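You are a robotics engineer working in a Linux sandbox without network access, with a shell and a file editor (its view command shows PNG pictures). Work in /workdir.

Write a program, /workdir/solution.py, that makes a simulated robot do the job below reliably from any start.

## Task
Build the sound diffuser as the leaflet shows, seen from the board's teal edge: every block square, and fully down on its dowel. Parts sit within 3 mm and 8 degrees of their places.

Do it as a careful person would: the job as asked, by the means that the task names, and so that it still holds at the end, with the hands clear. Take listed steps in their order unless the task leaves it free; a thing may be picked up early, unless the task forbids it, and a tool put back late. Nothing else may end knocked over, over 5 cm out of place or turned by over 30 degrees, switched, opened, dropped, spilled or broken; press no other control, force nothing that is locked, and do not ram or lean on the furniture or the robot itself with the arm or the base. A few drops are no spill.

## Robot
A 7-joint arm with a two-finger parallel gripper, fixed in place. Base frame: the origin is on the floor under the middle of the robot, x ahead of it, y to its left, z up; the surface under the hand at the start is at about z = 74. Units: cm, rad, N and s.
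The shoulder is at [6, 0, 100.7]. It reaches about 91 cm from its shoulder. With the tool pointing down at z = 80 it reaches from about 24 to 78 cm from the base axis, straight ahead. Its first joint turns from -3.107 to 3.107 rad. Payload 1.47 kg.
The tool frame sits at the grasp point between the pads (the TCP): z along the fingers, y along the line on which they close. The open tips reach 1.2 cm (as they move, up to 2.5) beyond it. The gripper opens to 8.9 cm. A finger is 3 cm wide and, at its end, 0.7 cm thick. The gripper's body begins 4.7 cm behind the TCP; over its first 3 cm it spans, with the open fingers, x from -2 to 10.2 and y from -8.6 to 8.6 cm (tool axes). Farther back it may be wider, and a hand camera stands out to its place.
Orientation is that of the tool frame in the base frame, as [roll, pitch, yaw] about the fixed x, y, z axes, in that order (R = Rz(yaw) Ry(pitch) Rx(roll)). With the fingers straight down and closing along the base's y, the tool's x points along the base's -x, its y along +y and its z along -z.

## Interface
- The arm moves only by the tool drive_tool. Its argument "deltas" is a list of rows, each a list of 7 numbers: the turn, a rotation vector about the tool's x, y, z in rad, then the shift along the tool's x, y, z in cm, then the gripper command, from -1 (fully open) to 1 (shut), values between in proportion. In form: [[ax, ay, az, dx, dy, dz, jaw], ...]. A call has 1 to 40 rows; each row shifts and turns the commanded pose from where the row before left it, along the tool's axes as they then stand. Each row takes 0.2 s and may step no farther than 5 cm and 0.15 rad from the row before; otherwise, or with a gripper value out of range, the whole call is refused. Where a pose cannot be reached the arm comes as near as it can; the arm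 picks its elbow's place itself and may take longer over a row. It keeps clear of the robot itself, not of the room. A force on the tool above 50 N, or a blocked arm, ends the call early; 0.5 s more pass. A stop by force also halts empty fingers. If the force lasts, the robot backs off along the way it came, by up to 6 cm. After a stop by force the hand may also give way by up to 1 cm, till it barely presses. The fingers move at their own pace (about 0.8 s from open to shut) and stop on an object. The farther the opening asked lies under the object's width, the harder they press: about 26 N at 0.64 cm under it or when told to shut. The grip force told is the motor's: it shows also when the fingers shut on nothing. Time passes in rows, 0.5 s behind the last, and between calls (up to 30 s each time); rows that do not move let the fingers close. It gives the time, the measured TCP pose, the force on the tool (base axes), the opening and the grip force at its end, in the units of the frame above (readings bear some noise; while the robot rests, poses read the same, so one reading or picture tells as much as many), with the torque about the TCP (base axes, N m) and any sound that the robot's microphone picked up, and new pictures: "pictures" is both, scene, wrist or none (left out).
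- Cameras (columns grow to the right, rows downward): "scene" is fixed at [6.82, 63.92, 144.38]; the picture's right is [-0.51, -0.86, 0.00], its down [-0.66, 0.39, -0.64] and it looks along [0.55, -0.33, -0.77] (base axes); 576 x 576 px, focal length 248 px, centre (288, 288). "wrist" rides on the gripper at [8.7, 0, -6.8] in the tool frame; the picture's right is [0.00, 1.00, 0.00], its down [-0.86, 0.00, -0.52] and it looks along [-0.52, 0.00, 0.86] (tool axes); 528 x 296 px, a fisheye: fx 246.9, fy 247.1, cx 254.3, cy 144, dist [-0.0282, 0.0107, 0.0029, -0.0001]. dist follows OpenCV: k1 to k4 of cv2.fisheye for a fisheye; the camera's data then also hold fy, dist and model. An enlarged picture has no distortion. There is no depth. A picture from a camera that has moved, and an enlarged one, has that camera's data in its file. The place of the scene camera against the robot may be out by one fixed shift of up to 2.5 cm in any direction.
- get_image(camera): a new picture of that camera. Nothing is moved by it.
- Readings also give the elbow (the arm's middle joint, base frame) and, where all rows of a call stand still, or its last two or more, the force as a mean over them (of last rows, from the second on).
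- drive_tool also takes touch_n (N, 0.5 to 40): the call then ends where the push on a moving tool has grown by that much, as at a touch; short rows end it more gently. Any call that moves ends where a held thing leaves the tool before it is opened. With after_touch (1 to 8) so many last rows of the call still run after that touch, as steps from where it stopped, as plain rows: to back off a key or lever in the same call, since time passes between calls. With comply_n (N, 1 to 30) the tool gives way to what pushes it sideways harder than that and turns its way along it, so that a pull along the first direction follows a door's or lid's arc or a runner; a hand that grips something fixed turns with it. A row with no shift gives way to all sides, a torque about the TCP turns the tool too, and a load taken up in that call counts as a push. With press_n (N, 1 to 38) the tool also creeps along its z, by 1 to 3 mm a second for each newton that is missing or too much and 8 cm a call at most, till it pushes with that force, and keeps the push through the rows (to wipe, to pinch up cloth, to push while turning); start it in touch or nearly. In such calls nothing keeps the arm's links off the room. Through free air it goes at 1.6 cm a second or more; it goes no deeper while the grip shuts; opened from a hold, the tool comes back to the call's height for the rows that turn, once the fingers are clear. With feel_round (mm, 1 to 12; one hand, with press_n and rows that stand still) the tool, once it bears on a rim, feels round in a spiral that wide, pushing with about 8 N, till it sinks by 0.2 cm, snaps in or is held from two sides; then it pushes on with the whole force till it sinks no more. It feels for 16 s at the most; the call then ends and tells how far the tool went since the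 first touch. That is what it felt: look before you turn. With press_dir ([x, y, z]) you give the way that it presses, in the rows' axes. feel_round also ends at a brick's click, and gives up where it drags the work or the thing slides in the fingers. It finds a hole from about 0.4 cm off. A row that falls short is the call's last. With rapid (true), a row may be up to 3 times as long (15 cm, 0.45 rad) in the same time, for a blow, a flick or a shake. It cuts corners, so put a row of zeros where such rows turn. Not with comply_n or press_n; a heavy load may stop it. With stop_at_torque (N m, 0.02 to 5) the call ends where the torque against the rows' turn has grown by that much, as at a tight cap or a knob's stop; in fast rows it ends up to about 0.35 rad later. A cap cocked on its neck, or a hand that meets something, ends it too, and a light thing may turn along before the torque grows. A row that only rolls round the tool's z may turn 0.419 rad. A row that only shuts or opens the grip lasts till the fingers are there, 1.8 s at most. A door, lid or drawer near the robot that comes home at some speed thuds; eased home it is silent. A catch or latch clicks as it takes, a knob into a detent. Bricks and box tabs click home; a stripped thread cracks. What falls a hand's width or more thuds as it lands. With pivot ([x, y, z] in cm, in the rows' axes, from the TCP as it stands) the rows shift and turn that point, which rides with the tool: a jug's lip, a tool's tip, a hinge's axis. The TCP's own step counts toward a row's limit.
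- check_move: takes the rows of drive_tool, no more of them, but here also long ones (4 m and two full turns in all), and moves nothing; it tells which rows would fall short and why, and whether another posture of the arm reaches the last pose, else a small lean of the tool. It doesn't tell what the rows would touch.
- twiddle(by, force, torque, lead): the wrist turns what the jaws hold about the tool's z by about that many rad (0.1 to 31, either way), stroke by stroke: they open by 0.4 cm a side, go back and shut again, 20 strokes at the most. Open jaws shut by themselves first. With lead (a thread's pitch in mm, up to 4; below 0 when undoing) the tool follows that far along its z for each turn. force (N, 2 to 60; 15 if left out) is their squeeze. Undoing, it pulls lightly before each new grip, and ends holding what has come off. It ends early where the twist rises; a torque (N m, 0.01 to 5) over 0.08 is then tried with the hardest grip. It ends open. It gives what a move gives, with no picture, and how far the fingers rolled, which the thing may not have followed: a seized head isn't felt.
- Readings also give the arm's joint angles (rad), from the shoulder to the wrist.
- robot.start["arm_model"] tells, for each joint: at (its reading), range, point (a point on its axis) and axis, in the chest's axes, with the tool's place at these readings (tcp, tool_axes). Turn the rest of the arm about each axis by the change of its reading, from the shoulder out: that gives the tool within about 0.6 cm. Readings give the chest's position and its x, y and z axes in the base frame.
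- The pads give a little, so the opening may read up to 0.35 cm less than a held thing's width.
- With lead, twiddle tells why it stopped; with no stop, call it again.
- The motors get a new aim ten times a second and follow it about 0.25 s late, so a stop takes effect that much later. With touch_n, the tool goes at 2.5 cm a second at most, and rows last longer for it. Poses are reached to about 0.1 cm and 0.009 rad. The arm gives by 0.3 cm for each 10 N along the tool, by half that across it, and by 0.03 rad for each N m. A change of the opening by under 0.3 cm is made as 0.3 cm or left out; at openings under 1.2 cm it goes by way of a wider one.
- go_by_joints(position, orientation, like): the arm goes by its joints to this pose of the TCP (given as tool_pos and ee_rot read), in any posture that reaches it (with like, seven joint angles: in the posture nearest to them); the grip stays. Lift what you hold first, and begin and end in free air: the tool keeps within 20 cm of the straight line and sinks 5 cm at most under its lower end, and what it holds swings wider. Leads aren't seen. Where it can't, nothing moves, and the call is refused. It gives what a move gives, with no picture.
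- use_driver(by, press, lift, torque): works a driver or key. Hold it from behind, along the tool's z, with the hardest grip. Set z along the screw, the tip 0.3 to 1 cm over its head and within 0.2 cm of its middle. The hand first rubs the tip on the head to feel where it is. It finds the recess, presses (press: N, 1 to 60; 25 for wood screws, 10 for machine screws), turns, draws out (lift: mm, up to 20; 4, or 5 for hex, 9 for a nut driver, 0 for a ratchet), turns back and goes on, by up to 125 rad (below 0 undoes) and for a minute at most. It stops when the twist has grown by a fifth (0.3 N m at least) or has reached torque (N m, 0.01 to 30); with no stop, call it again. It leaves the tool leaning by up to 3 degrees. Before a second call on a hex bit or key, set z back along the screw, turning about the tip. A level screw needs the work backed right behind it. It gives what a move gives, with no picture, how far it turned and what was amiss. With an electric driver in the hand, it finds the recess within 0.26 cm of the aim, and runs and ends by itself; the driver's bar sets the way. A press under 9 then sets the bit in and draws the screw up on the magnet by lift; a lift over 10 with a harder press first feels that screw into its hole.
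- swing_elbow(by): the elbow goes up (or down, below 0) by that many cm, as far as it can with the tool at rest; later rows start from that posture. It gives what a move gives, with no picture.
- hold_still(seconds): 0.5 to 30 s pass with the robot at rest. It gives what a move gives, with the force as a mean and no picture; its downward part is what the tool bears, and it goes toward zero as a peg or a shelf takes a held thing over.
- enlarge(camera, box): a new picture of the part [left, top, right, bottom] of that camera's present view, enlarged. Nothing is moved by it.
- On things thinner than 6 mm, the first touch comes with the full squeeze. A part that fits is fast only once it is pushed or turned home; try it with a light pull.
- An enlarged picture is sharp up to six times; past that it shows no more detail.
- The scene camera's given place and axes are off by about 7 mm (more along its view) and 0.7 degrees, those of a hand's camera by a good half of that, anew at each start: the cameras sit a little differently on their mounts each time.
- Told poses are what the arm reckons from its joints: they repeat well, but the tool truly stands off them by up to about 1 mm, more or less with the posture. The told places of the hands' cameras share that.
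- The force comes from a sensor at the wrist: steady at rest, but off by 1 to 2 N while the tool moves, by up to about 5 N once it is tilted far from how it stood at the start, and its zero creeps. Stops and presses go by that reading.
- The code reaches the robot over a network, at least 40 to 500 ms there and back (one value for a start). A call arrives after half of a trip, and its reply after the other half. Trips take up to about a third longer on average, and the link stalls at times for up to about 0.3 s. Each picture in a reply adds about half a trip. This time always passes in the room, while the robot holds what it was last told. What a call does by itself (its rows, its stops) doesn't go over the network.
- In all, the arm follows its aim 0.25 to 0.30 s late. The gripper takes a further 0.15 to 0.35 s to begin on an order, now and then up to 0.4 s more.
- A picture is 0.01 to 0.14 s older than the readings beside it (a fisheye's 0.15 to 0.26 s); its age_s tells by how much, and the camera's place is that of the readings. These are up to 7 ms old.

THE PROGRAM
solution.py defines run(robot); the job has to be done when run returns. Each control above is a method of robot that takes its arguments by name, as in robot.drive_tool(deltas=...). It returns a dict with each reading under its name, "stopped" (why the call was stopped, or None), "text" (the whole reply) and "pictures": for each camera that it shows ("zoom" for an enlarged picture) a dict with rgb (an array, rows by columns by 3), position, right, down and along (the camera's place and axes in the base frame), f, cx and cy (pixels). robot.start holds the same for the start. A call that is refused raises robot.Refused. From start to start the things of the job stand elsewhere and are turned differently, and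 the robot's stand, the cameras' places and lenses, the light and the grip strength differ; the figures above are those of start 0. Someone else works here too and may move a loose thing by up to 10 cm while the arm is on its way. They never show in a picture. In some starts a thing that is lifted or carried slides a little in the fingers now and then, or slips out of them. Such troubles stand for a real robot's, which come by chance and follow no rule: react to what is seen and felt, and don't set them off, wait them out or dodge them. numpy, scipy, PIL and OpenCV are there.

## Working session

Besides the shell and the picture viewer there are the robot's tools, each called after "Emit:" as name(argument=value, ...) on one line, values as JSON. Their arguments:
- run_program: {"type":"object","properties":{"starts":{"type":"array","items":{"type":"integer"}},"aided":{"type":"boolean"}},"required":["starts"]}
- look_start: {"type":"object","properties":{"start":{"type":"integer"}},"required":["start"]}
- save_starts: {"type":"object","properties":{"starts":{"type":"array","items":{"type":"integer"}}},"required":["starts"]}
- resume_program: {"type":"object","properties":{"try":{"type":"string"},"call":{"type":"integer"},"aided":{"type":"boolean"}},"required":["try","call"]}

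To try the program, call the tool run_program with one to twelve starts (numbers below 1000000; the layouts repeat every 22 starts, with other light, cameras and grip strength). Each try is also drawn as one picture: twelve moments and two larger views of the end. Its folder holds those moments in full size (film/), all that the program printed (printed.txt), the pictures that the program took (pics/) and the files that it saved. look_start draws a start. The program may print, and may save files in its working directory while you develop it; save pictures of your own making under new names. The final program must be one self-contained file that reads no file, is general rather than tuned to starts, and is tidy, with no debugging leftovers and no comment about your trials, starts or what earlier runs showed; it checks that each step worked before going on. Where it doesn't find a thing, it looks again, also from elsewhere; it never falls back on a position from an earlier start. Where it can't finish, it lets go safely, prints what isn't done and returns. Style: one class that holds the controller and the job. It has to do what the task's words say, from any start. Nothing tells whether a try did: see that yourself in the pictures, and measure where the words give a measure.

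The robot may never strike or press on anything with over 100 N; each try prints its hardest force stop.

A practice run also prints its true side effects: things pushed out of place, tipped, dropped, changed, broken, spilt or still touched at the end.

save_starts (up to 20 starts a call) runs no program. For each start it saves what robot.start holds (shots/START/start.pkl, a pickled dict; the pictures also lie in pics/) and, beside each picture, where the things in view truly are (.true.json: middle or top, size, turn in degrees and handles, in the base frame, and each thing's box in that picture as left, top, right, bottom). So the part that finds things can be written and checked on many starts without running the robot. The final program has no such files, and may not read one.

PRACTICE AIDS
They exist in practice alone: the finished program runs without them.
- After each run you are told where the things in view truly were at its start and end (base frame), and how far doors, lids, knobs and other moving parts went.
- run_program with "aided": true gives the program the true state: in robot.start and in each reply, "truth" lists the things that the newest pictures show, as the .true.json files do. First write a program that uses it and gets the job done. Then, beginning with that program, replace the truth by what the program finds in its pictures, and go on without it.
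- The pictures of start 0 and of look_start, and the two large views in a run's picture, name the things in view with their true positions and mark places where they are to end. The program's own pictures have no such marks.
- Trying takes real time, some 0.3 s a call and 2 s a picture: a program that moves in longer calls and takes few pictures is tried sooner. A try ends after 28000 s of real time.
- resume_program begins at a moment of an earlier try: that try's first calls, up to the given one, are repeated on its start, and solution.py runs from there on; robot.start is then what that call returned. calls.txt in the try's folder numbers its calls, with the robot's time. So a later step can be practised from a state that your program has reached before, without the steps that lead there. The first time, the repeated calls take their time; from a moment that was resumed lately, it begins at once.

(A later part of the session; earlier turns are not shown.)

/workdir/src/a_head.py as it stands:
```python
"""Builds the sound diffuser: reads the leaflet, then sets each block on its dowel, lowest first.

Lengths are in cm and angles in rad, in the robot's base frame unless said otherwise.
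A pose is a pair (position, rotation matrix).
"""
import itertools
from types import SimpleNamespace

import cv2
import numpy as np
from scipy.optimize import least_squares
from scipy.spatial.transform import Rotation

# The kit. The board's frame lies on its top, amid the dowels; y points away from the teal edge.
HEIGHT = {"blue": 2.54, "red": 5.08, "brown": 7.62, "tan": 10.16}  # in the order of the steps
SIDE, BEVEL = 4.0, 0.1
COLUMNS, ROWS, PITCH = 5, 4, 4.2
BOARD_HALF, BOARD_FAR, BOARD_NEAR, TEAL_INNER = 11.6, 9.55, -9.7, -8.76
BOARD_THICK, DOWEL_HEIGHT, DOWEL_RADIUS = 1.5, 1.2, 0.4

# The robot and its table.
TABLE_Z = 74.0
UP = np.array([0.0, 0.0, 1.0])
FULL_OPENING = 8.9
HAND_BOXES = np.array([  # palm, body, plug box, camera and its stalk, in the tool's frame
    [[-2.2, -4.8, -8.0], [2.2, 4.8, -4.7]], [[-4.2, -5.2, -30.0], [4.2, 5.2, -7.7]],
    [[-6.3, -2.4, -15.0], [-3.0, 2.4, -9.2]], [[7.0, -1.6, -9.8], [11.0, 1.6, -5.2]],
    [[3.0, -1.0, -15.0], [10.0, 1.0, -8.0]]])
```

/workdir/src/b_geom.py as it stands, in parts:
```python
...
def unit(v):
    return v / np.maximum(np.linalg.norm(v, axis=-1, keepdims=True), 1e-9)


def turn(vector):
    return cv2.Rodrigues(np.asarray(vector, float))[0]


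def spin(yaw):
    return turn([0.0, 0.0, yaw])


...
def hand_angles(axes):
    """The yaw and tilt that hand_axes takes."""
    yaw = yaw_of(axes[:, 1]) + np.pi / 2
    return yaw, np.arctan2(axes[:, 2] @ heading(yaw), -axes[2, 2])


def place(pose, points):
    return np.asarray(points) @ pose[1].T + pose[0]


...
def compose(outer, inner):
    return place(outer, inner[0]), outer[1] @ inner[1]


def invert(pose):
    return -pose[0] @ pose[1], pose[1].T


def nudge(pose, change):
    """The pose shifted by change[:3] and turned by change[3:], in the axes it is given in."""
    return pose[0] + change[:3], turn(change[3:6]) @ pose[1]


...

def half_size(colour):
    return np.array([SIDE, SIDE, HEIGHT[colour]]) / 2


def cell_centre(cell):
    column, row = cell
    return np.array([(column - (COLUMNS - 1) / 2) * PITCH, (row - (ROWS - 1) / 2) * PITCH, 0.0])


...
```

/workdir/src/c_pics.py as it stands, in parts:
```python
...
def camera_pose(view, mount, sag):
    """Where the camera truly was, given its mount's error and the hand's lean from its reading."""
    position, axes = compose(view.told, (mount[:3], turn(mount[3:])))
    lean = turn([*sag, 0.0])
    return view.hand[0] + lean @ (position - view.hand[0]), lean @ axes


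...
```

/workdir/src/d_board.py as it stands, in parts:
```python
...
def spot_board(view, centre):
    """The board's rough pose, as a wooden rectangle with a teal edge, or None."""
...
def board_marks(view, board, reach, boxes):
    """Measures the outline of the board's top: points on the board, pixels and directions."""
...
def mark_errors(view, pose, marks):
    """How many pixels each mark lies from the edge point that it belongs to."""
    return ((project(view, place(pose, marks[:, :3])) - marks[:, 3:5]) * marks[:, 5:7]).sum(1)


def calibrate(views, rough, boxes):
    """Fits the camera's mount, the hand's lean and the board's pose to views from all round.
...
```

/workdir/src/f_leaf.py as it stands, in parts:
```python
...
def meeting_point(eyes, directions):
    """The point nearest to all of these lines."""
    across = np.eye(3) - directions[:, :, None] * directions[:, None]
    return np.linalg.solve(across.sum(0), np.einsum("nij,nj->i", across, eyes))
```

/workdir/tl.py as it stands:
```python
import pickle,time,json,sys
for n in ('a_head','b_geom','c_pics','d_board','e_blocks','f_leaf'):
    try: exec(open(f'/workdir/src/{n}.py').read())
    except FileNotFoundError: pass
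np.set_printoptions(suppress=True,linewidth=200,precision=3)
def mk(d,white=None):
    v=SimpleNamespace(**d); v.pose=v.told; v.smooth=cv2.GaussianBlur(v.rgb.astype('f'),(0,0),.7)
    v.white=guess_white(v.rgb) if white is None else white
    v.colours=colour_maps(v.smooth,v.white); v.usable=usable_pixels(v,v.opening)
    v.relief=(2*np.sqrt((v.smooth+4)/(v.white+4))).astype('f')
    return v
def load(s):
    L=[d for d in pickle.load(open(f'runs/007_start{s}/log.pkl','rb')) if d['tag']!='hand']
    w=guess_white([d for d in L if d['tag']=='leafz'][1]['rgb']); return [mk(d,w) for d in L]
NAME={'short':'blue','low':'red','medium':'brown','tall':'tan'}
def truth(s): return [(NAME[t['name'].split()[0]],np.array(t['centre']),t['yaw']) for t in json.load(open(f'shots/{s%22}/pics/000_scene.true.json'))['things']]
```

View /workdir/tmp/l.png

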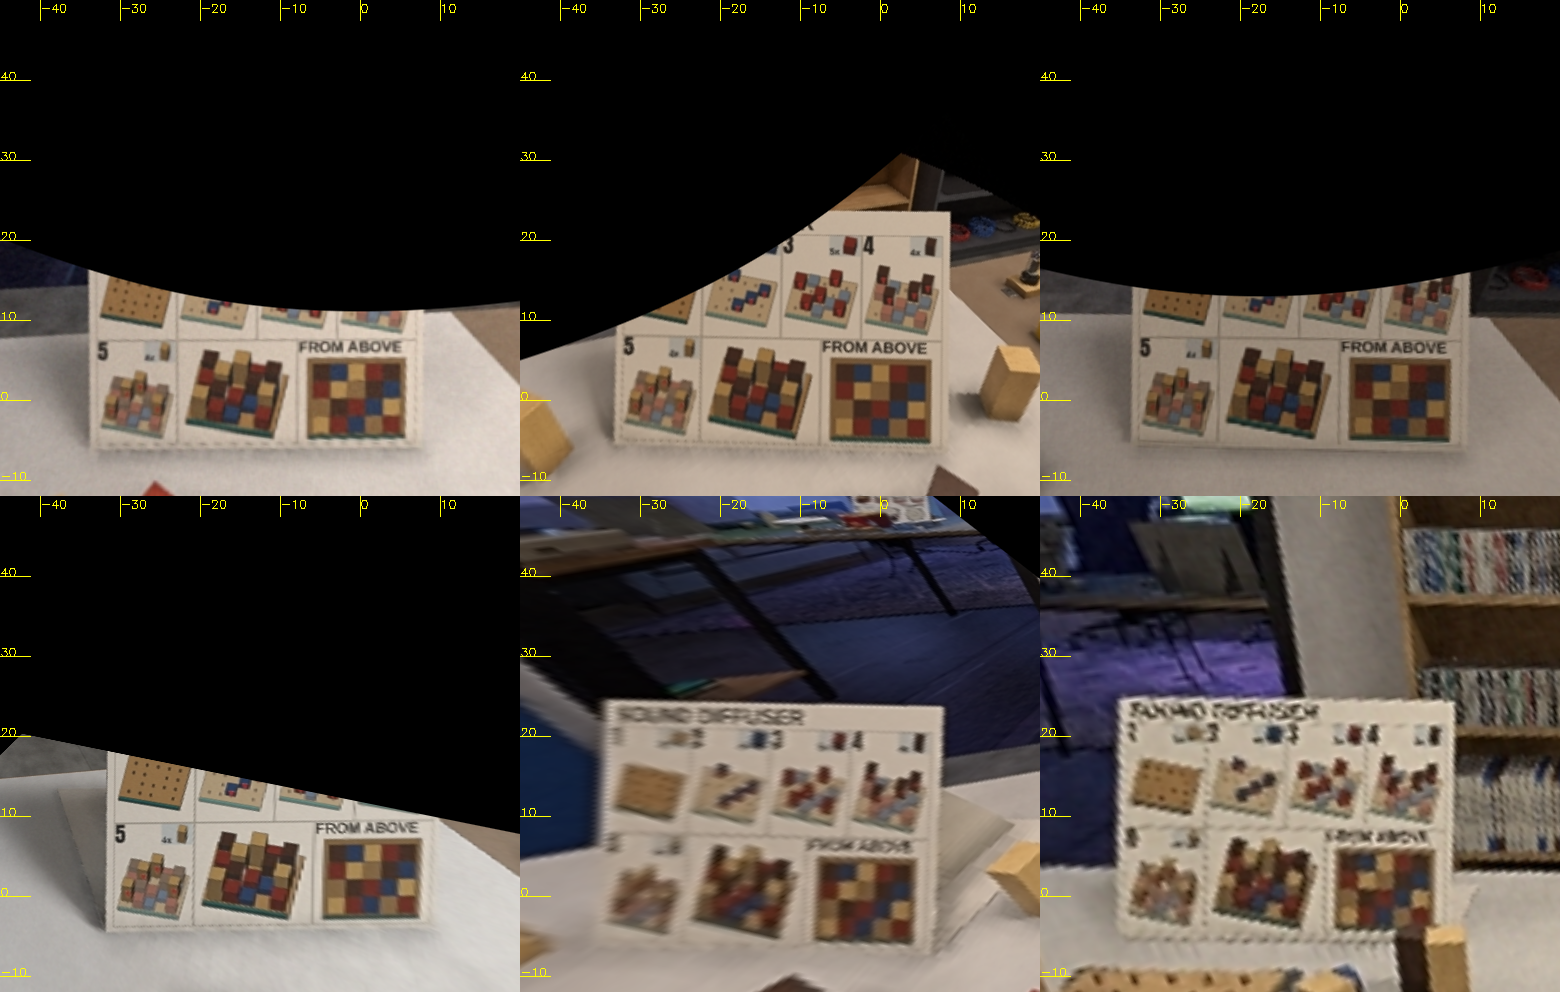

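```bash
cd /workdir
cat >> src/f_leaf.py <<'E'


def leaflet_box(panels):
    """A box round the leaflet and its prop, from readings of its picture at two or more places."""
    eyes = np.array([panel.eye for panel in panels])
    corners = np.array([meeting_point(eyes, np.array([panel.corners[k] for panel in panels]))
                        for k in range(4)])
    right = (corners[1] + corners[2] - corners[0] - corners[3]) * [1, 1, 0] / 2
    out = unit(np.cross(right, corners[0] + corners[1] - corners[2] - corners[3]))
    sheet = corners.mean(0), np.column_stack([unit(right), np.cross(out, unit(right)), out])
    return boxed(sheet, *LEAFLET_EXTENT * np.linalg.norm(right))
E
python3 - <<'E'
s=open('src/a_head.py').read()
s=s.replace('''DOWEL_RADIUS = 1.5, 1.2, 0.4
''','''DOWEL_RADIUS = 1.5, 1.2, 0.4
LEAFLET_EXTENT = np.array([[-2.82, -0.55, -1.5], [0.7, 2.0, 0.03]])  # in widths of its plan
''')
s=s.replace('''FULL_OPENING = 8.9
''','''FULL_OPENING = 8.9
ARM_REACH, HAND_LENGTH, WRIST_OFFSET = 64.3, 24.7, 7.6  # shoulder to wrist, and on to the TCP
TWIST_LIMIT = 2.6  # of the hand, against the arm's bearing
''')
open('src/a_head.py','w').write(s)
s=open('src/b_geom.py').read()
s=s.replace('''def half_size(colour):''','''def boxed(pose, low, high):
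    """A box, as its middle's pose and half its size, from its bounds in a frame."""
    return (place(pose, (low + high) / 2), pose[1]), (high - low) / 2


def gaps(boxes, others):
    """For each of the others, at least how far it is from the nearest of the boxes."""
    (middle, axes, half), (middle2, axes2, half2) = (
        map(np.array, zip(*[(pose[0], pose[1].T, half) for pose, half in group]))
        for group in (boxes, others))
    between = (middle[:, None] - middle2)[:, :, None]
    axes, axes2 = np.broadcast_arrays(axes[:, None], axes2)
    crossed = np.cross(axes[:, :, :, None], axes2[:, :, None]).reshape(*axes.shape[:2], 9, 3)
    lines = unit(np.concatenate([axes, axes2, crossed, between], 2) + 1e-6).swapaxes(2, 3)
    depth = half[:, None, None] @ np.abs(axes @ lines) + half2[:, None] @ np.abs(axes2 @ lines)
    return (np.abs(between @ lines) - depth).max((2, 3)).min(0)


def half_size(colour):''')
open('src/b_geom.py','w').write(s)
E
cat > mkdb.py <<'E'
from tl import *
DB={}
for s in range(22):
    st=pickle.load(open(f'shots/{s}/start.pkl','rb')); p=st['pictures']['wrist']
    T={}
    for ss in (s,s+22):
      for cam in ('scene','wrist'):
        try: J=json.load(open(f'shots/{ss}/pics/000_{cam}.true.json'))['things']
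        except FileNotFoundError: continue
        for t in J: T[tuple(t['centre'])]=t
    ax=np.column_stack([p['right'],p['down'],p['along']]); hand=(np.array(st['tool_pos']),Rotation.from_euler('xyz',st['ee_rot']).as_matrix())
    v=mk(dict(rgb=p['rgb'],hand=hand,dist=p['dist'],opening=8.9,told=(np.array(p['position']),ax),focal=np.array([p['f'],p['fy']]),centre=np.array([p['cx'],p['cy']])-.5))
    b=spot_board(v,[45,25])
    bl=[(NAME[t['name'].split()[0]],np.array(t['centre']),np.radians(t['yaw'])) for t in T.values() if t['name'].split()[0] in NAME]
    oth=[t for t in T.values() if t['name'].split()[0] not in NAME]
    DB[s]=dict(board=b,blocks=bl)
    r=sorted(np.hypot(c[0]-6,c[1]) for _,c,_ in bl)
    print(s,len(bl),'board',None if b is None else (round(np.hypot(b[0][0]-6,b[0][1])),round(max(np.hypot(*(place(b,cell_centre(c))[:2]-[6,0])) for c in [(0,3),(4,3),(4,0)]),1)),'rmin %.0f'%r[0],'far',[round(x) for x in r if x>70],[(t['name'],t['size']) for t in oth])
pickle.dump(DB,open('tmp/db.pkl','wb'))
E
python3 mkdb.py
```

```text
0 16 board (56, np.float64(63.4)) rmin 42 far [71, 72, 73, 73, 74, 81] []
1 21 board None rmin 41 far [71, 71, 71, 71, 71, 74, 78] []
2 16 board (53, np.float64(60.8)) rmin 34 far [72, 72, 72, 75] []
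3 16 board (50, np.float64(57.3)) rmin 35 far [73] []
4 16 board (52, np.float64(59.1)) rmin 35 far [73, 76] []
5 16 board (58, np.float64(65.6)) rmin 40 far [72, 75, 75, 80] []
6 16 board (59, np.float64(67.7)) rmin 40 far [75, 75, 83, 84] []
7 16 board (45, np.float64(53.2)) rmin 31 far [74, 81] []
8 16 board (53, np.float64(61.0)) rmin 33 far [73, 73, 74] []
9 16 board (53, np.float64(60.1)) rmin 38 far [71, 73, 79] []
10 16 board (48, np.float64(57.2)) rmin 26 far [72, 81] []
11 16 board (53, np.float64(61.3)) rmin 36 far [78, 81] []
12 16 board (57, np.float64(65.0)) rmin 38 far [71, 72, 73, 78] []
13 16 board (55, np.float64(63.7)) rmin 34 far [76, 78, 79] []
14 16 board (62, np.float64(69.2)) rmin 43 far [71, 71, 71, 75, 83, 84] []
15 16 board (52, np.float64(59.9)) rmin 35 far [70, 70, 80] []
16 16 board (56, np.float64(64.2)) rmin 38 far [71, 71, 74, 83] []
17 16 board (52, np.float64(58.8)) rmin 42 far [78] []
18 16 board (57, np.float64(64.6)) rmin 42 far [71, 81] []
19 16 board (57, np.float64(63.8)) rmin 41 far [71, 74, 75, 83] []
20 16 board (56, np.float64(62.9)) rmin 36 far [71, 72, 72, 72, 74, 84] []
21 16 board (53, np.float64(60.1)) rmin 34 far [72, 78] []
```

```bash
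cd /workdir && cat > t2.py <<'E'
from tl import *
for s in (1,6,10,14,16,20):
    V=load(s); b=spot_board(V[0],[45,25])
    boxes=[((c,spin(np.radians(y))),half_size(n)) for n,c,y in truth(s)]
    for name,C,bx in (('all',[v for v in V if v.tag in('cal','leafz')],[]),('box',[v for v in V if v.tag in('cal','leafz')],boxes),('vert',[v for v in V if v.tag=='cal' and abs(hand_angles(v.hand[1])[1])<.1],boxes)):
        m,sag,B,e=calibrate(C,b,bx)
        for v in V: v.pose=camera_pose(v,m,sag)
        out=[]
        for v in [v for v in V if v.tag in('cal',)]:
            k=board_marks(v,B,.2,bx); r=least_squares(lambda x:np.r_[mark_errors(v,compose(B,(np.r_[x,0],np.eye(3))),k),x],[0,0],loss='soft_l1',f_scale=.5).x
            out.append('(%4.1f %4.1f)'%(*(r*10),))
        print(s,name.ljust(4),np.round(m[:3],2),np.round(m[3:]*1e3,1),np.round(sag*1e3,1),np.round(B[0],2),round(e,2),*out)
E
python3 t2.py
```

```text
1 all  [-0.2   0.16 -0.25] [0.8 3.  3.5] [-0.1 -0.5] [31.78 47.51 75.37] 0.23 ( 0.3 -0.6) ( 0.3  0.4) (-0.1 -0.2) (-0.1  0.1) ( 0.2 -0.2) (-0.2  0.1) (-0.0 -0.1)
1 box  [-0.2   0.16 -0.25] [0.8 3.  3.5] [-0.1 -0.5] [31.78 47.51 75.37] 0.23 ( 0.3 -0.6) ( 0.3  0.4) (-0.1 -0.2) (-0.1  0.1) ( 0.2 -0.2) (-0.2  0.1) (-0.0 -0.1)
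1 vert [-0.15  0.27 -0.35] [ 2.3  2.9 -3.9] [ 1.2 -0.7] [31.79 47.54 75.49] 0.24 ( 0.8 -0.9) ( 0.2  0.2) ( 0.0 -0.2) ( 0.0  0.1) ( 0.5  0.2) (-0.2  0.0) ( 0.1 -0.1)
6 all  [ 0.1  -0.59 -0.29] [-3.3 -2.  -3.7] [ 3.2 -3. ] [56.6  29.85 75.4 ] 0.47 (-1.8 -1.4) ( 0.6  0.4) ( 0.0 -0.1) ( 0.3 -1.0) (-0.6  1.7) (-0.5 -0.0) ( 0.2  0.3)
6 box  [ 0.1  -0.59 -0.29] [-3.3 -2.  -3.7] [ 3.2 -3. ] [56.6  29.85 75.4 ] 0.47 (-1.8 -1.4) ( 0.6  0.4) ( 0.0 -0.1) ( 0.3 -1.0) (-0.6  1.7) (-0.5 -0.0) ( 0.2  0.3)
6 vert [-0.33 -0.47 -0.37] [ -1.1  18.9 -37.1] [ 0.3 -8.8] [56.7  29.82 75.5 ] 0.26 ( 1.9 -2.0) ( 0.3  0.4) ( 0.0 -0.3) ( 0.0 -0.1) ( 1.1  0.0) (-0.4  0.0) (-0.1  0.0)
10 all  [ 0.25 -0.03 -0.56] [-0.7 -8.8  2.9] [-0.1 -0.3] [51.   16.04 75.36] 0.22 ( 0.4  0.0) (-0.0  0.1) (-0.1 -0.1) ( 0.1  0.2) ( 0.3  0.1) (-0.0  0.1) (-0.2 -0.5)
10 box  [ 0.25 -0.03 -0.56] [-0.7 -8.8  2.9] [-0.1 -0.3] [51.   16.04 75.36] 0.22 ( 0.4  0.0) (-0.0  0.1) (-0.1 -0.1) ( 0.1  0.2) ( 0.3  0.1) (-0.0  0.1) (-0.2 -0.5)
10 vert [ 0.33  0.09 -0.66] [  1.  -11.3   1.2] [ 1.5 -3.2] [51.05 16.07 75.49] 0.22 ( 0.3 -0.2) ( 0.0  0.0) (-0.1 -0.1) ( 0.2  0.3) ( 0.6  0.3) (-0.0  0.0) (-0.1 -0.2)
14 all  [-0.13  0.01 -0.5 ] [ 3.6 -5.4 -2.4] [-1.1  0.4] [49.54 43.78 75.34] 0.16 (-0.2 -0.1) ( 0.0  0.1) ( 0.1 -0.1) ( 0.1 -0.0) ( 0.0  0.4) (-0.0 -0.1) ( 0.1 -0.1)
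14 box  [-0.13  0.01 -0.5 ] [ 3.6 -5.4 -2.4] [-1.1  0.4] [49.54 43.78 75.34] 0.16 (-0.2 -0.1) ( 0.0  0.1) ( 0.1 -0.1) ( 0.1 -0.0) ( 0.0  0.4) (-0.0 -0.1) ( 0.1 -0.1)
14 vert [-0.13  0.12 -0.62] [ 4.7 -5.5 -1.9] [ 0.4 -0.1] [49.55 43.8  75.49] 0.16 (-0.3 -0.5) ( 0.0  0.1) (-0.0 -0.1) (-0.0  0.1) ( 0.4  0.5) (-0.1 -0.0) ( 0.1  0.0)
16 all  [-0.13 -0.29 -0.59] [4.8 0.5 6.3] [ 0.  -6.6] [61.14 -9.12 75.58] 0.39 ( 1.3 -0.3) (-0.2 -0.1) ( 0.0  0.0) ( 0.0 -0.3) (-0.9  0.7) (-0.4  0.0) ( 1.7  0.2)
16 box  [-0.13 -0.29 -0.59] [4.8 0.5 6.3] [ 0.  -6.6] [61.14 -9.12 75.58] 0.39 ( 1.3 -0.3) (-0.2 -0.1) ( 0.0  0.0) ( 0.0 -0.3) (-0.9  0.7) (-0.4  0.0) ( 1.7  0.2)
16 vert [-0.31 -0.38 -0.54] [ 3.2  8.6 -1.5] [ 4.2 -6.4] [61.15 -9.03 75.51] 0.37 ( 2.0 -0.3) (-0.1  0.0) ( 0.1  0.0) (-0.6  0.1) (-1.0  1.7) (-0.3 -0.1) ( 1.0 -0.1)
20 all  [0.1  0.19 0.45] [-8.6 -4.6  9.9] [-0.8 -0.6] [45.87 40.27 75.5 ] 0.32 ( 0.0  0.1) (-0.2 -0.1) ( 0.1  0.1) (-0.5  0.5) (-0.4 -0.9) ( 0.7 -0.1) ( 0.3  0.4)
20 box  [0.1  0.19 0.45] [-8.6 -4.6  9.9] [-0.8 -0.6] [45.87 40.27 75.5 ] 0.32 ( 0.0  0.1) (-0.2 -0.1) ( 0.1  0.1) (-0.5  0.5) (-0.4 -0.9) ( 0.7 -0.1) ( 0.3  0.4)
20 vert [0.12 0.13 0.46] [-11.   -7.1  17.3] [-8.2  2.1] [45.84 40.13 75.5 ] 0.24 (-0.7 -0.8) (-0.3 -0.1) ( 0.1  0.1) (-0.2  0.1) (-0.1 -1.9) ( 0.4 -0.1) ( 0.2  0.1)
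```

```bash
cd /workdir && cat > t3.py <<'E'
from tl import *
def chain(s,q):
    st=pickle.load(open(f'shots/{s}/start.pkl','rb')); M=st['arm_model']; T=(np.array(st['chest position']),np.array(st['chest axes']).T); out=[]
    for at,p,a,qi in zip(M['at'],M['point'],M['axis'],q):
        p=np.array(p);a=unit(np.array(a,float)); out.append((place(T,p),T[1]@a)); R=turn(a*(qi-at)); T=compose(T,(p-R@p,R))
    return out
for s in (6,16,20,1):
    V=load(s); b=spot_board(V[0],[45,25]); C=[v for v in V if v.tag in('cal','leafz')]
    m,sag,B,e=calibrate(C,b,[]); 
    for v in C: v.pose=camera_pose(v,m,sag); v.f0=v.focal.copy(); v.ch=chain(s,v.q)
    marks=[board_marks(v,B,.3,[]) for v in C]
    for name in ('base','focal','joints','focal+joints','size'):
        sp=np.array([.4]*3+[.007]*3+[.003]*2+[9,9,.1,.002,.002,1]+[.02 if 'focal' in name else 1e-6]+[.003 if 'joints' in name else 1e-7]*7+[.02 if name=='size' else 1e-7]*2)
        def err(x):
            o=[]
            for v,k in zip(C,marks):
                v.focal=v.f0*(1+x[14]); P=camera_pose(v,x[:6],x[6:8])
                for (p,a),d in zip(v.ch,x[15:22]): R=turn(a*d); P=(p+R@(P[0]-p),R@P[1])
                v.pose=P; k=k.copy(); k[:,:2]*=1+x[22:24]; o.append(mark_errors(v,nudge(B,x[8:14]),k))
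            return np.concatenate(o+[2*x/sp])
        x=least_squares(err,np.zeros(24),x_scale=sp,loss='soft_l1',f_scale=.5,max_nfev=30).x
        e=np.abs(err(x)[:-24]); print(s,name.ljust(12),'%.2f %.2f'%(np.median(e),e.mean()),np.round(x[:3],2),np.round(x[3:8]*1e3,1),np.round(x[14:]*1e3,1))
E
python3 t3.py
```

```text
6 base         0.47 0.69 [ 0.09 -0.6  -0.29] [-3.5 -1.6 -3.6  3.2 -3.1] [-0. -0. -0.  0. -0. -0. -0. -0. -0.  0.]
6 focal        0.48 0.69 [ 0.1  -0.59 -0.27] [-3.4 -1.7 -3.5  3.2 -3.2] [-0.7 -0.  -0.   0.  -0.  -0.  -0.  -0.  -0.   0. ]
6 joints       0.38 0.62 [ 0.03 -0.68 -0.17] [-4.2 -0.1 -2.   3.2  0.8] [-0.  -0.   1.2  5.8 -4.7 -2.3 -0.9 -0.2 -0.   0. ]
6 focal+joints 0.39 0.63 [ 0.03 -0.68 -0.16] [-4.2 -0.1 -2.   3.3  0.8] [-0.5 -0.   1.2  5.9 -4.7 -2.3 -1.  -0.2 -0.   0. ]
6 size         0.47 0.68 [ 0.11 -0.56 -0.25] [-2.5 -2.  -3.4  2.7 -2.6] [ 0.  -0.  -0.   0.  -0.  -0.  -0.  -0.  -2.9 -0.7]
16 base         0.39 0.56 [-0.13 -0.29 -0.6 ] [ 4.9  0.8  6.2  0.3 -6.9] [ 0. -0. -0. -0.  0. -0. -0.  0. -0.  0.]
16 focal        0.38 0.55 [-0.14 -0.31 -0.67] [ 4.2  0.9  6.1  1.  -6.9] [ 3.7 -0.  -0.  -0.  -0.  -0.  -0.  -0.  -0.   0. ]
16 joints       0.35 0.46 [-0.32 -0.4  -0.5 ] [ 3.   7.5  5.   1.6 -4.9] [ 0.   0.1 -3.1 -3.6  1.9 -3.6 -2.   0.1 -0.   0. ]
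16 focal+joints 0.35 0.45 [-0.32 -0.43 -0.54] [ 2.4  7.4  4.5  1.9 -4.2] [ 2.6  0.1 -3.8 -3.3  2.1 -3.1 -2.4  0.1 -0.   0. ]
16 size         0.38 0.55 [-0.14 -0.29 -0.63] [ 4.9  0.9  6.1  0.6 -7.2] [ 0.  -0.  -0.  -0.  -0.  -0.  -0.  -0.   1.1  2.2]
20 base         0.32 0.41 [0.11 0.19 0.46] [-8.5 -4.9 10.2 -1.7 -0.9] [-0.  0. -0. -0. -0.  0.  0.  0. -0.  0.]
20 focal        0.32 0.40 [0.11 0.25 0.55] [-7.1 -4.9 10.1 -1.7 -0.4] [-4.  0. -0. -0. -0.  0.  0.  0. -0.  0.]
20 joints       0.25 0.34 [0.08 0.26 0.36] [-7.8 -2.7  4.9 -0.7 -5. ] [-0.  -0.1 -2.2 -0.3 -3.1  1.   5.2  0.6 -0.   0. ]
20 focal+joints 0.24 0.32 [0.06 0.33 0.44] [-6.2 -1.9  3.7 -0.4 -5.4] [-4.8 -0.1 -1.7  0.3 -4.6  1.1  6.4  0.7 -0.   0. ]
20 size         0.31 0.41 [0.11 0.19 0.44] [-8.5 -4.9 10.3 -1.4 -1.1] [-0.   0.  -0.  -0.  -0.   0.   0.   0.   0.4  1.5]
1 base         0.23 0.29 [-0.2   0.16 -0.25] [ 0.7  2.9  3.4 -0.1 -0.6] [-0.  0. -0.  0.  0.  0.  0.  0. -0.  0.]
1 focal        0.22 0.28 [-0.19  0.18 -0.19] [ 1.2  2.9  3.5 -0.2 -0.8] [-2.7  0.   0.   0.   0.   0.   0.   0.  -0.   0. ]
1 joints       0.19 0.27 [-0.15  0.14 -0.25] [ 0.3  1.5  3.   0.4 -1.6] [-0.  -0.   0.1  2.  -0.6  1.1  0.7  0.2 -0.   0. ]
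1 focal+joints 0.18 0.26 [-0.15  0.16 -0.17] [ 0.9  1.2  3.5  0.5 -1.3] [-3.   0.   0.3  2.5 -0.6  0.8  0.4  0.1 -0.   0. ]
1 size         0.23 0.28 [-0.2   0.17 -0.24] [ 1.2  3.1  3.2 -0.3 -0.4] [-0.   0.  -0.   0.   0.   0.   0.   0.  -1.3  0.6]
```

```bash
cd /workdir && cat > t4.py <<'E'
from tl import *
for s in (6,16):
    V=load(s); b=spot_board(V[0],[45,25]); C=[v for v in V if v.tag in('cal','leafz')]
    m,sag,B,e=calibrate(C,b,[]); 
    for v in [v for v in V if v.tag in('cal','leafz','calf')]:
        v.pose=camera_pose(v,m,sag); k=board_marks(v,B,.3,[])
        r=least_squares(lambda x:np.r_[mark_errors(v,nudge(B,x),k),x*[1,1,1,30,30,30]],np.zeros(6),loss='soft_l1',f_scale=.5).x
        off=compose(invert(v.hand),v.told)
        print(s,v.tag.ljust(5),len(k),'%.2f -> %.2f'%(np.abs(mark_errors(v,B,k)).mean(),np.abs(mark_errors(v,nudge(B,r),k)).mean()),np.round(r[:3]*10,1),np.round(r[3:]*1e3,1),'cam in hand',np.round(off[0],2),np.round(Rotation.from_matrix(off[1]).as_rotvec(),3),np.round(v.q,2))
E
python3 t4.py
```

```text
6 leafz 103 0.42 -> 0.10 [ 0.  -0.8  0.5] [ 3.2 -1.  -3.6] cam in hand [ 8.66 -0.   -6.94] [-0.426 -0.424  1.531] [-0.03 -0.48  0.87  2.4   0.06  0.26  0.41]
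6 leafz 160 0.35 -> 0.11 [ 0.   0.5 -0.2] [ 4.1 -0.5  3.3] cam in hand [ 8.61 -0.07 -6.83] [-0.427 -0.426  1.529] [ 0.32 -0.32  0.24  2.44  0.27  0.17 -0.21]
6 leafz 96 0.32 -> 0.10 [ 0.6 -0.6 -0.5] [ 5.9 -1.1  0.2] cam in hand [ 8.59 -0.04 -6.82] [-0.428 -0.427  1.529] [ 0.58 -0.32 -0.35  2.36  0.6   0.34 -0.9 ]
6 cal   160 1.75 -> 0.16 [-2.2  0.4 -0.7] [2.1 8.4 5.6] cam in hand [ 8.6  -0.03 -6.8 ] [-0.427 -0.426  1.529] [ 0.45 -0.04  0.09  2.18  0.01  0.5  -0.01]
6 cal   153 0.73 -> 0.22 [ 0.7 -0.1  0.4] [-1.1  1.1  0.4] cam in hand [ 8.6  -0.11 -6.74] [-0.428 -0.426  1.529] [ 0.47  0.44  0.09  1.62 -0.04  1.08  0.03]
6 calf  141 0.63 -> 0.15 [-0.5 -0.8 -1.8] [-0.3  5.2 -0.2] cam in hand [ 8.57 -0.1  -6.69] [-0.428 -0.426  1.529] [ 0.47  0.44  0.09  1.62 -0.04  1.08  0.03]
6 cal   153 0.32 -> 0.13 [-0.1 -0.2 -0.5] [-1.  -1.7 -1.7] cam in hand [ 8.73 -0.05 -6.78] [-0.426 -0.428  1.529] [ 0.27  0.45  0.35  1.64 -0.17  1.08 -1.45]
6 calf  139 0.31 -> 0.14 [-0.3 -0.2 -0.7] [-0.2 -1.  -1.9] cam in hand [ 8.72 -0.04 -6.77] [-0.426 -0.428  1.53 ] [ 0.27  0.45  0.35  1.64 -0.17  1.08 -1.45]
6 cal   160 0.76 -> 0.10 [-0.2 -0.7 -1.4] [-5.7 -4.6  4.3] cam in hand [ 8.7   0.05 -6.78] [-0.425 -0.425  1.528] [ 0.13  0.3   0.53  1.61 -0.16  1.28 -2.46]
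6 cal   160 1.18 -> 0.12 [0.7 1.5 0. ] [ 6.2 -4.2  1.3] cam in hand [ 8.67 -0.07 -6.77] [-0.426 -0.426  1.529] [ 0.04  0.47  0.42  1.41  0.23  1.36 -1.74]
6 cal   145 0.43 -> 0.16 [-0.6  0.  -0.1] [ 9.8 -6.4 -0.1] cam in hand [ 8.55  0.06 -6.76] [-0.425 -0.425  1.528] [ 0.54  0.43 -0.02  1.63  0.    1.08  1.55]
6 calf  133 0.67 -> 0.16 [-1.2 -0.5 -1.3] [ 9.  -4.2 -0.2] cam in hand [ 8.53  0.07 -6.73] [-0.426 -0.424  1.528] [ 0.54  0.43 -0.02  1.63  0.    1.08  1.55]
6 cal   160 0.38 -> 0.13 [ 0.5  0.1 -0.3] [ 8.  -6.1 -1.2] cam in hand [ 8.65  0.1  -6.78] [-0.425 -0.426  1.528] [ 0.64  0.26 -0.16  1.63  0.04  1.25  2.53]
16 leafz 104 0.72 -> 0.12 [-0.4  0.9 -0.9] [ 2.  -3.3  1.9] cam in hand [ 8.66  0.04 -6.75] [-0.427 -0.426  1.53 ] [ 0.06 -0.41  0.14  2.45 -0.7   0.39  0.97]
16 leafz 160 0.27 -> 0.11 [-0.1 -0.6  0.3] [ 4.9 -6.2 -1.6] cam in hand [ 8.71  0.05 -6.76] [-0.426 -0.426  1.529] [ 0.24 -0.45 -0.4   2.51 -0.54  0.23  0.4 ]
16 leafz 99 0.31 -> 0.11 [-0.1  0.4  0.3] [ 3.1 -6.   1.6] cam in hand [ 8.68  0.06 -6.74] [-0.427 -0.427  1.529] [ 0.43 -0.64 -0.9   2.47 -0.42  0.31 -0.14]
16 cal   160 0.87 -> 0.15 [-0.4 -1.4  0.6] [ 3.9 -2.3 -5.2] cam in hand [ 8.67  0.02 -6.75] [-0.426 -0.427  1.528] [ 0.6  -0.19 -0.72  2.29 -0.26  0.49  0.19]
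16 cal   160 0.37 -> 0.24 [-0.   0.1 -0.4] [1.1 3.7 0.1] cam in hand [ 8.69  0.06 -6.77] [-0.426 -0.428  1.528] [ 0.51  0.44 -0.76  1.77  0.34  1.08 -0.23]
16 calf  144 0.50 -> 0.16 [ 0.   0.7 -0.3] [ 4.3  4.8 -0.9] cam in hand [ 8.73  0.02 -6.82] [-0.426 -0.428  1.527] [ 0.51  0.44 -0.76  1.77  0.34  1.08 -0.23]
16 cal   160 0.39 -> 0.15 [-0.2  0.1  0.6] [-1.2 -4.8 -1.6] cam in hand [ 8.61  0.02 -6.77] [-0.425 -0.427  1.53 ] [ 0.32  0.38 -0.5   1.77  0.2   1.05 -1.69]
16 calf  160 0.56 -> 0.15 [-0.4  1.1  0.2] [ 0.2 -3.8 -1.4] cam in hand [ 8.63  0.01 -6.78] [-0.425 -0.427  1.531] [ 0.32  0.38 -0.5   1.77  0.2   1.05 -1.69]
16 cal   160 0.24 -> 0.13 [-0.3  0.  -0.2] [-3.  -5.8 -0.1] cam in hand [ 8.63 -0.05 -6.75] [-0.425 -0.425  1.531] [ 0.24  0.16 -0.38  1.76  0.07  1.23 -2.62]
16 cal   160 0.86 -> 0.13 [ 0.7  0.8 -0.3] [ 1.8 -3.3  0.8] cam in hand [ 8.58  0.05 -6.8 ] [-0.426 -0.427  1.529] [ 0.08  0.36 -0.51  1.56  0.56  1.42 -1.96]
16 cal   133 0.35 -> 0.15 [-0.2  0.5 -0.4] [ 1.3 -8.1  0.2] cam in hand [ 8.71 -0.03 -6.74] [-0.427 -0.425  1.529] [ 0.58  0.48 -0.88  1.76  0.42  1.1   1.27]
16 calf  120 0.20 -> 0.12 [-0.  -0.1  0.1] [ 0.7 -5.3  1.5] cam in hand [ 8.69 -0.04 -6.74] [-0.427 -0.425  1.528] [ 0.58  0.48 -0.88  1.76  0.42  1.1   1.27]
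16 cal   160 1.12 -> 0.15 [ 0.4 -1.7 -1.1] [-2.1 -3.6 -2.3] cam in hand [ 8.66 -0.11 -6.78] [-0.426 -0.424  1.53 ] [ 0.87  0.37 -1.22  1.75  0.35  1.28  2.31]
```

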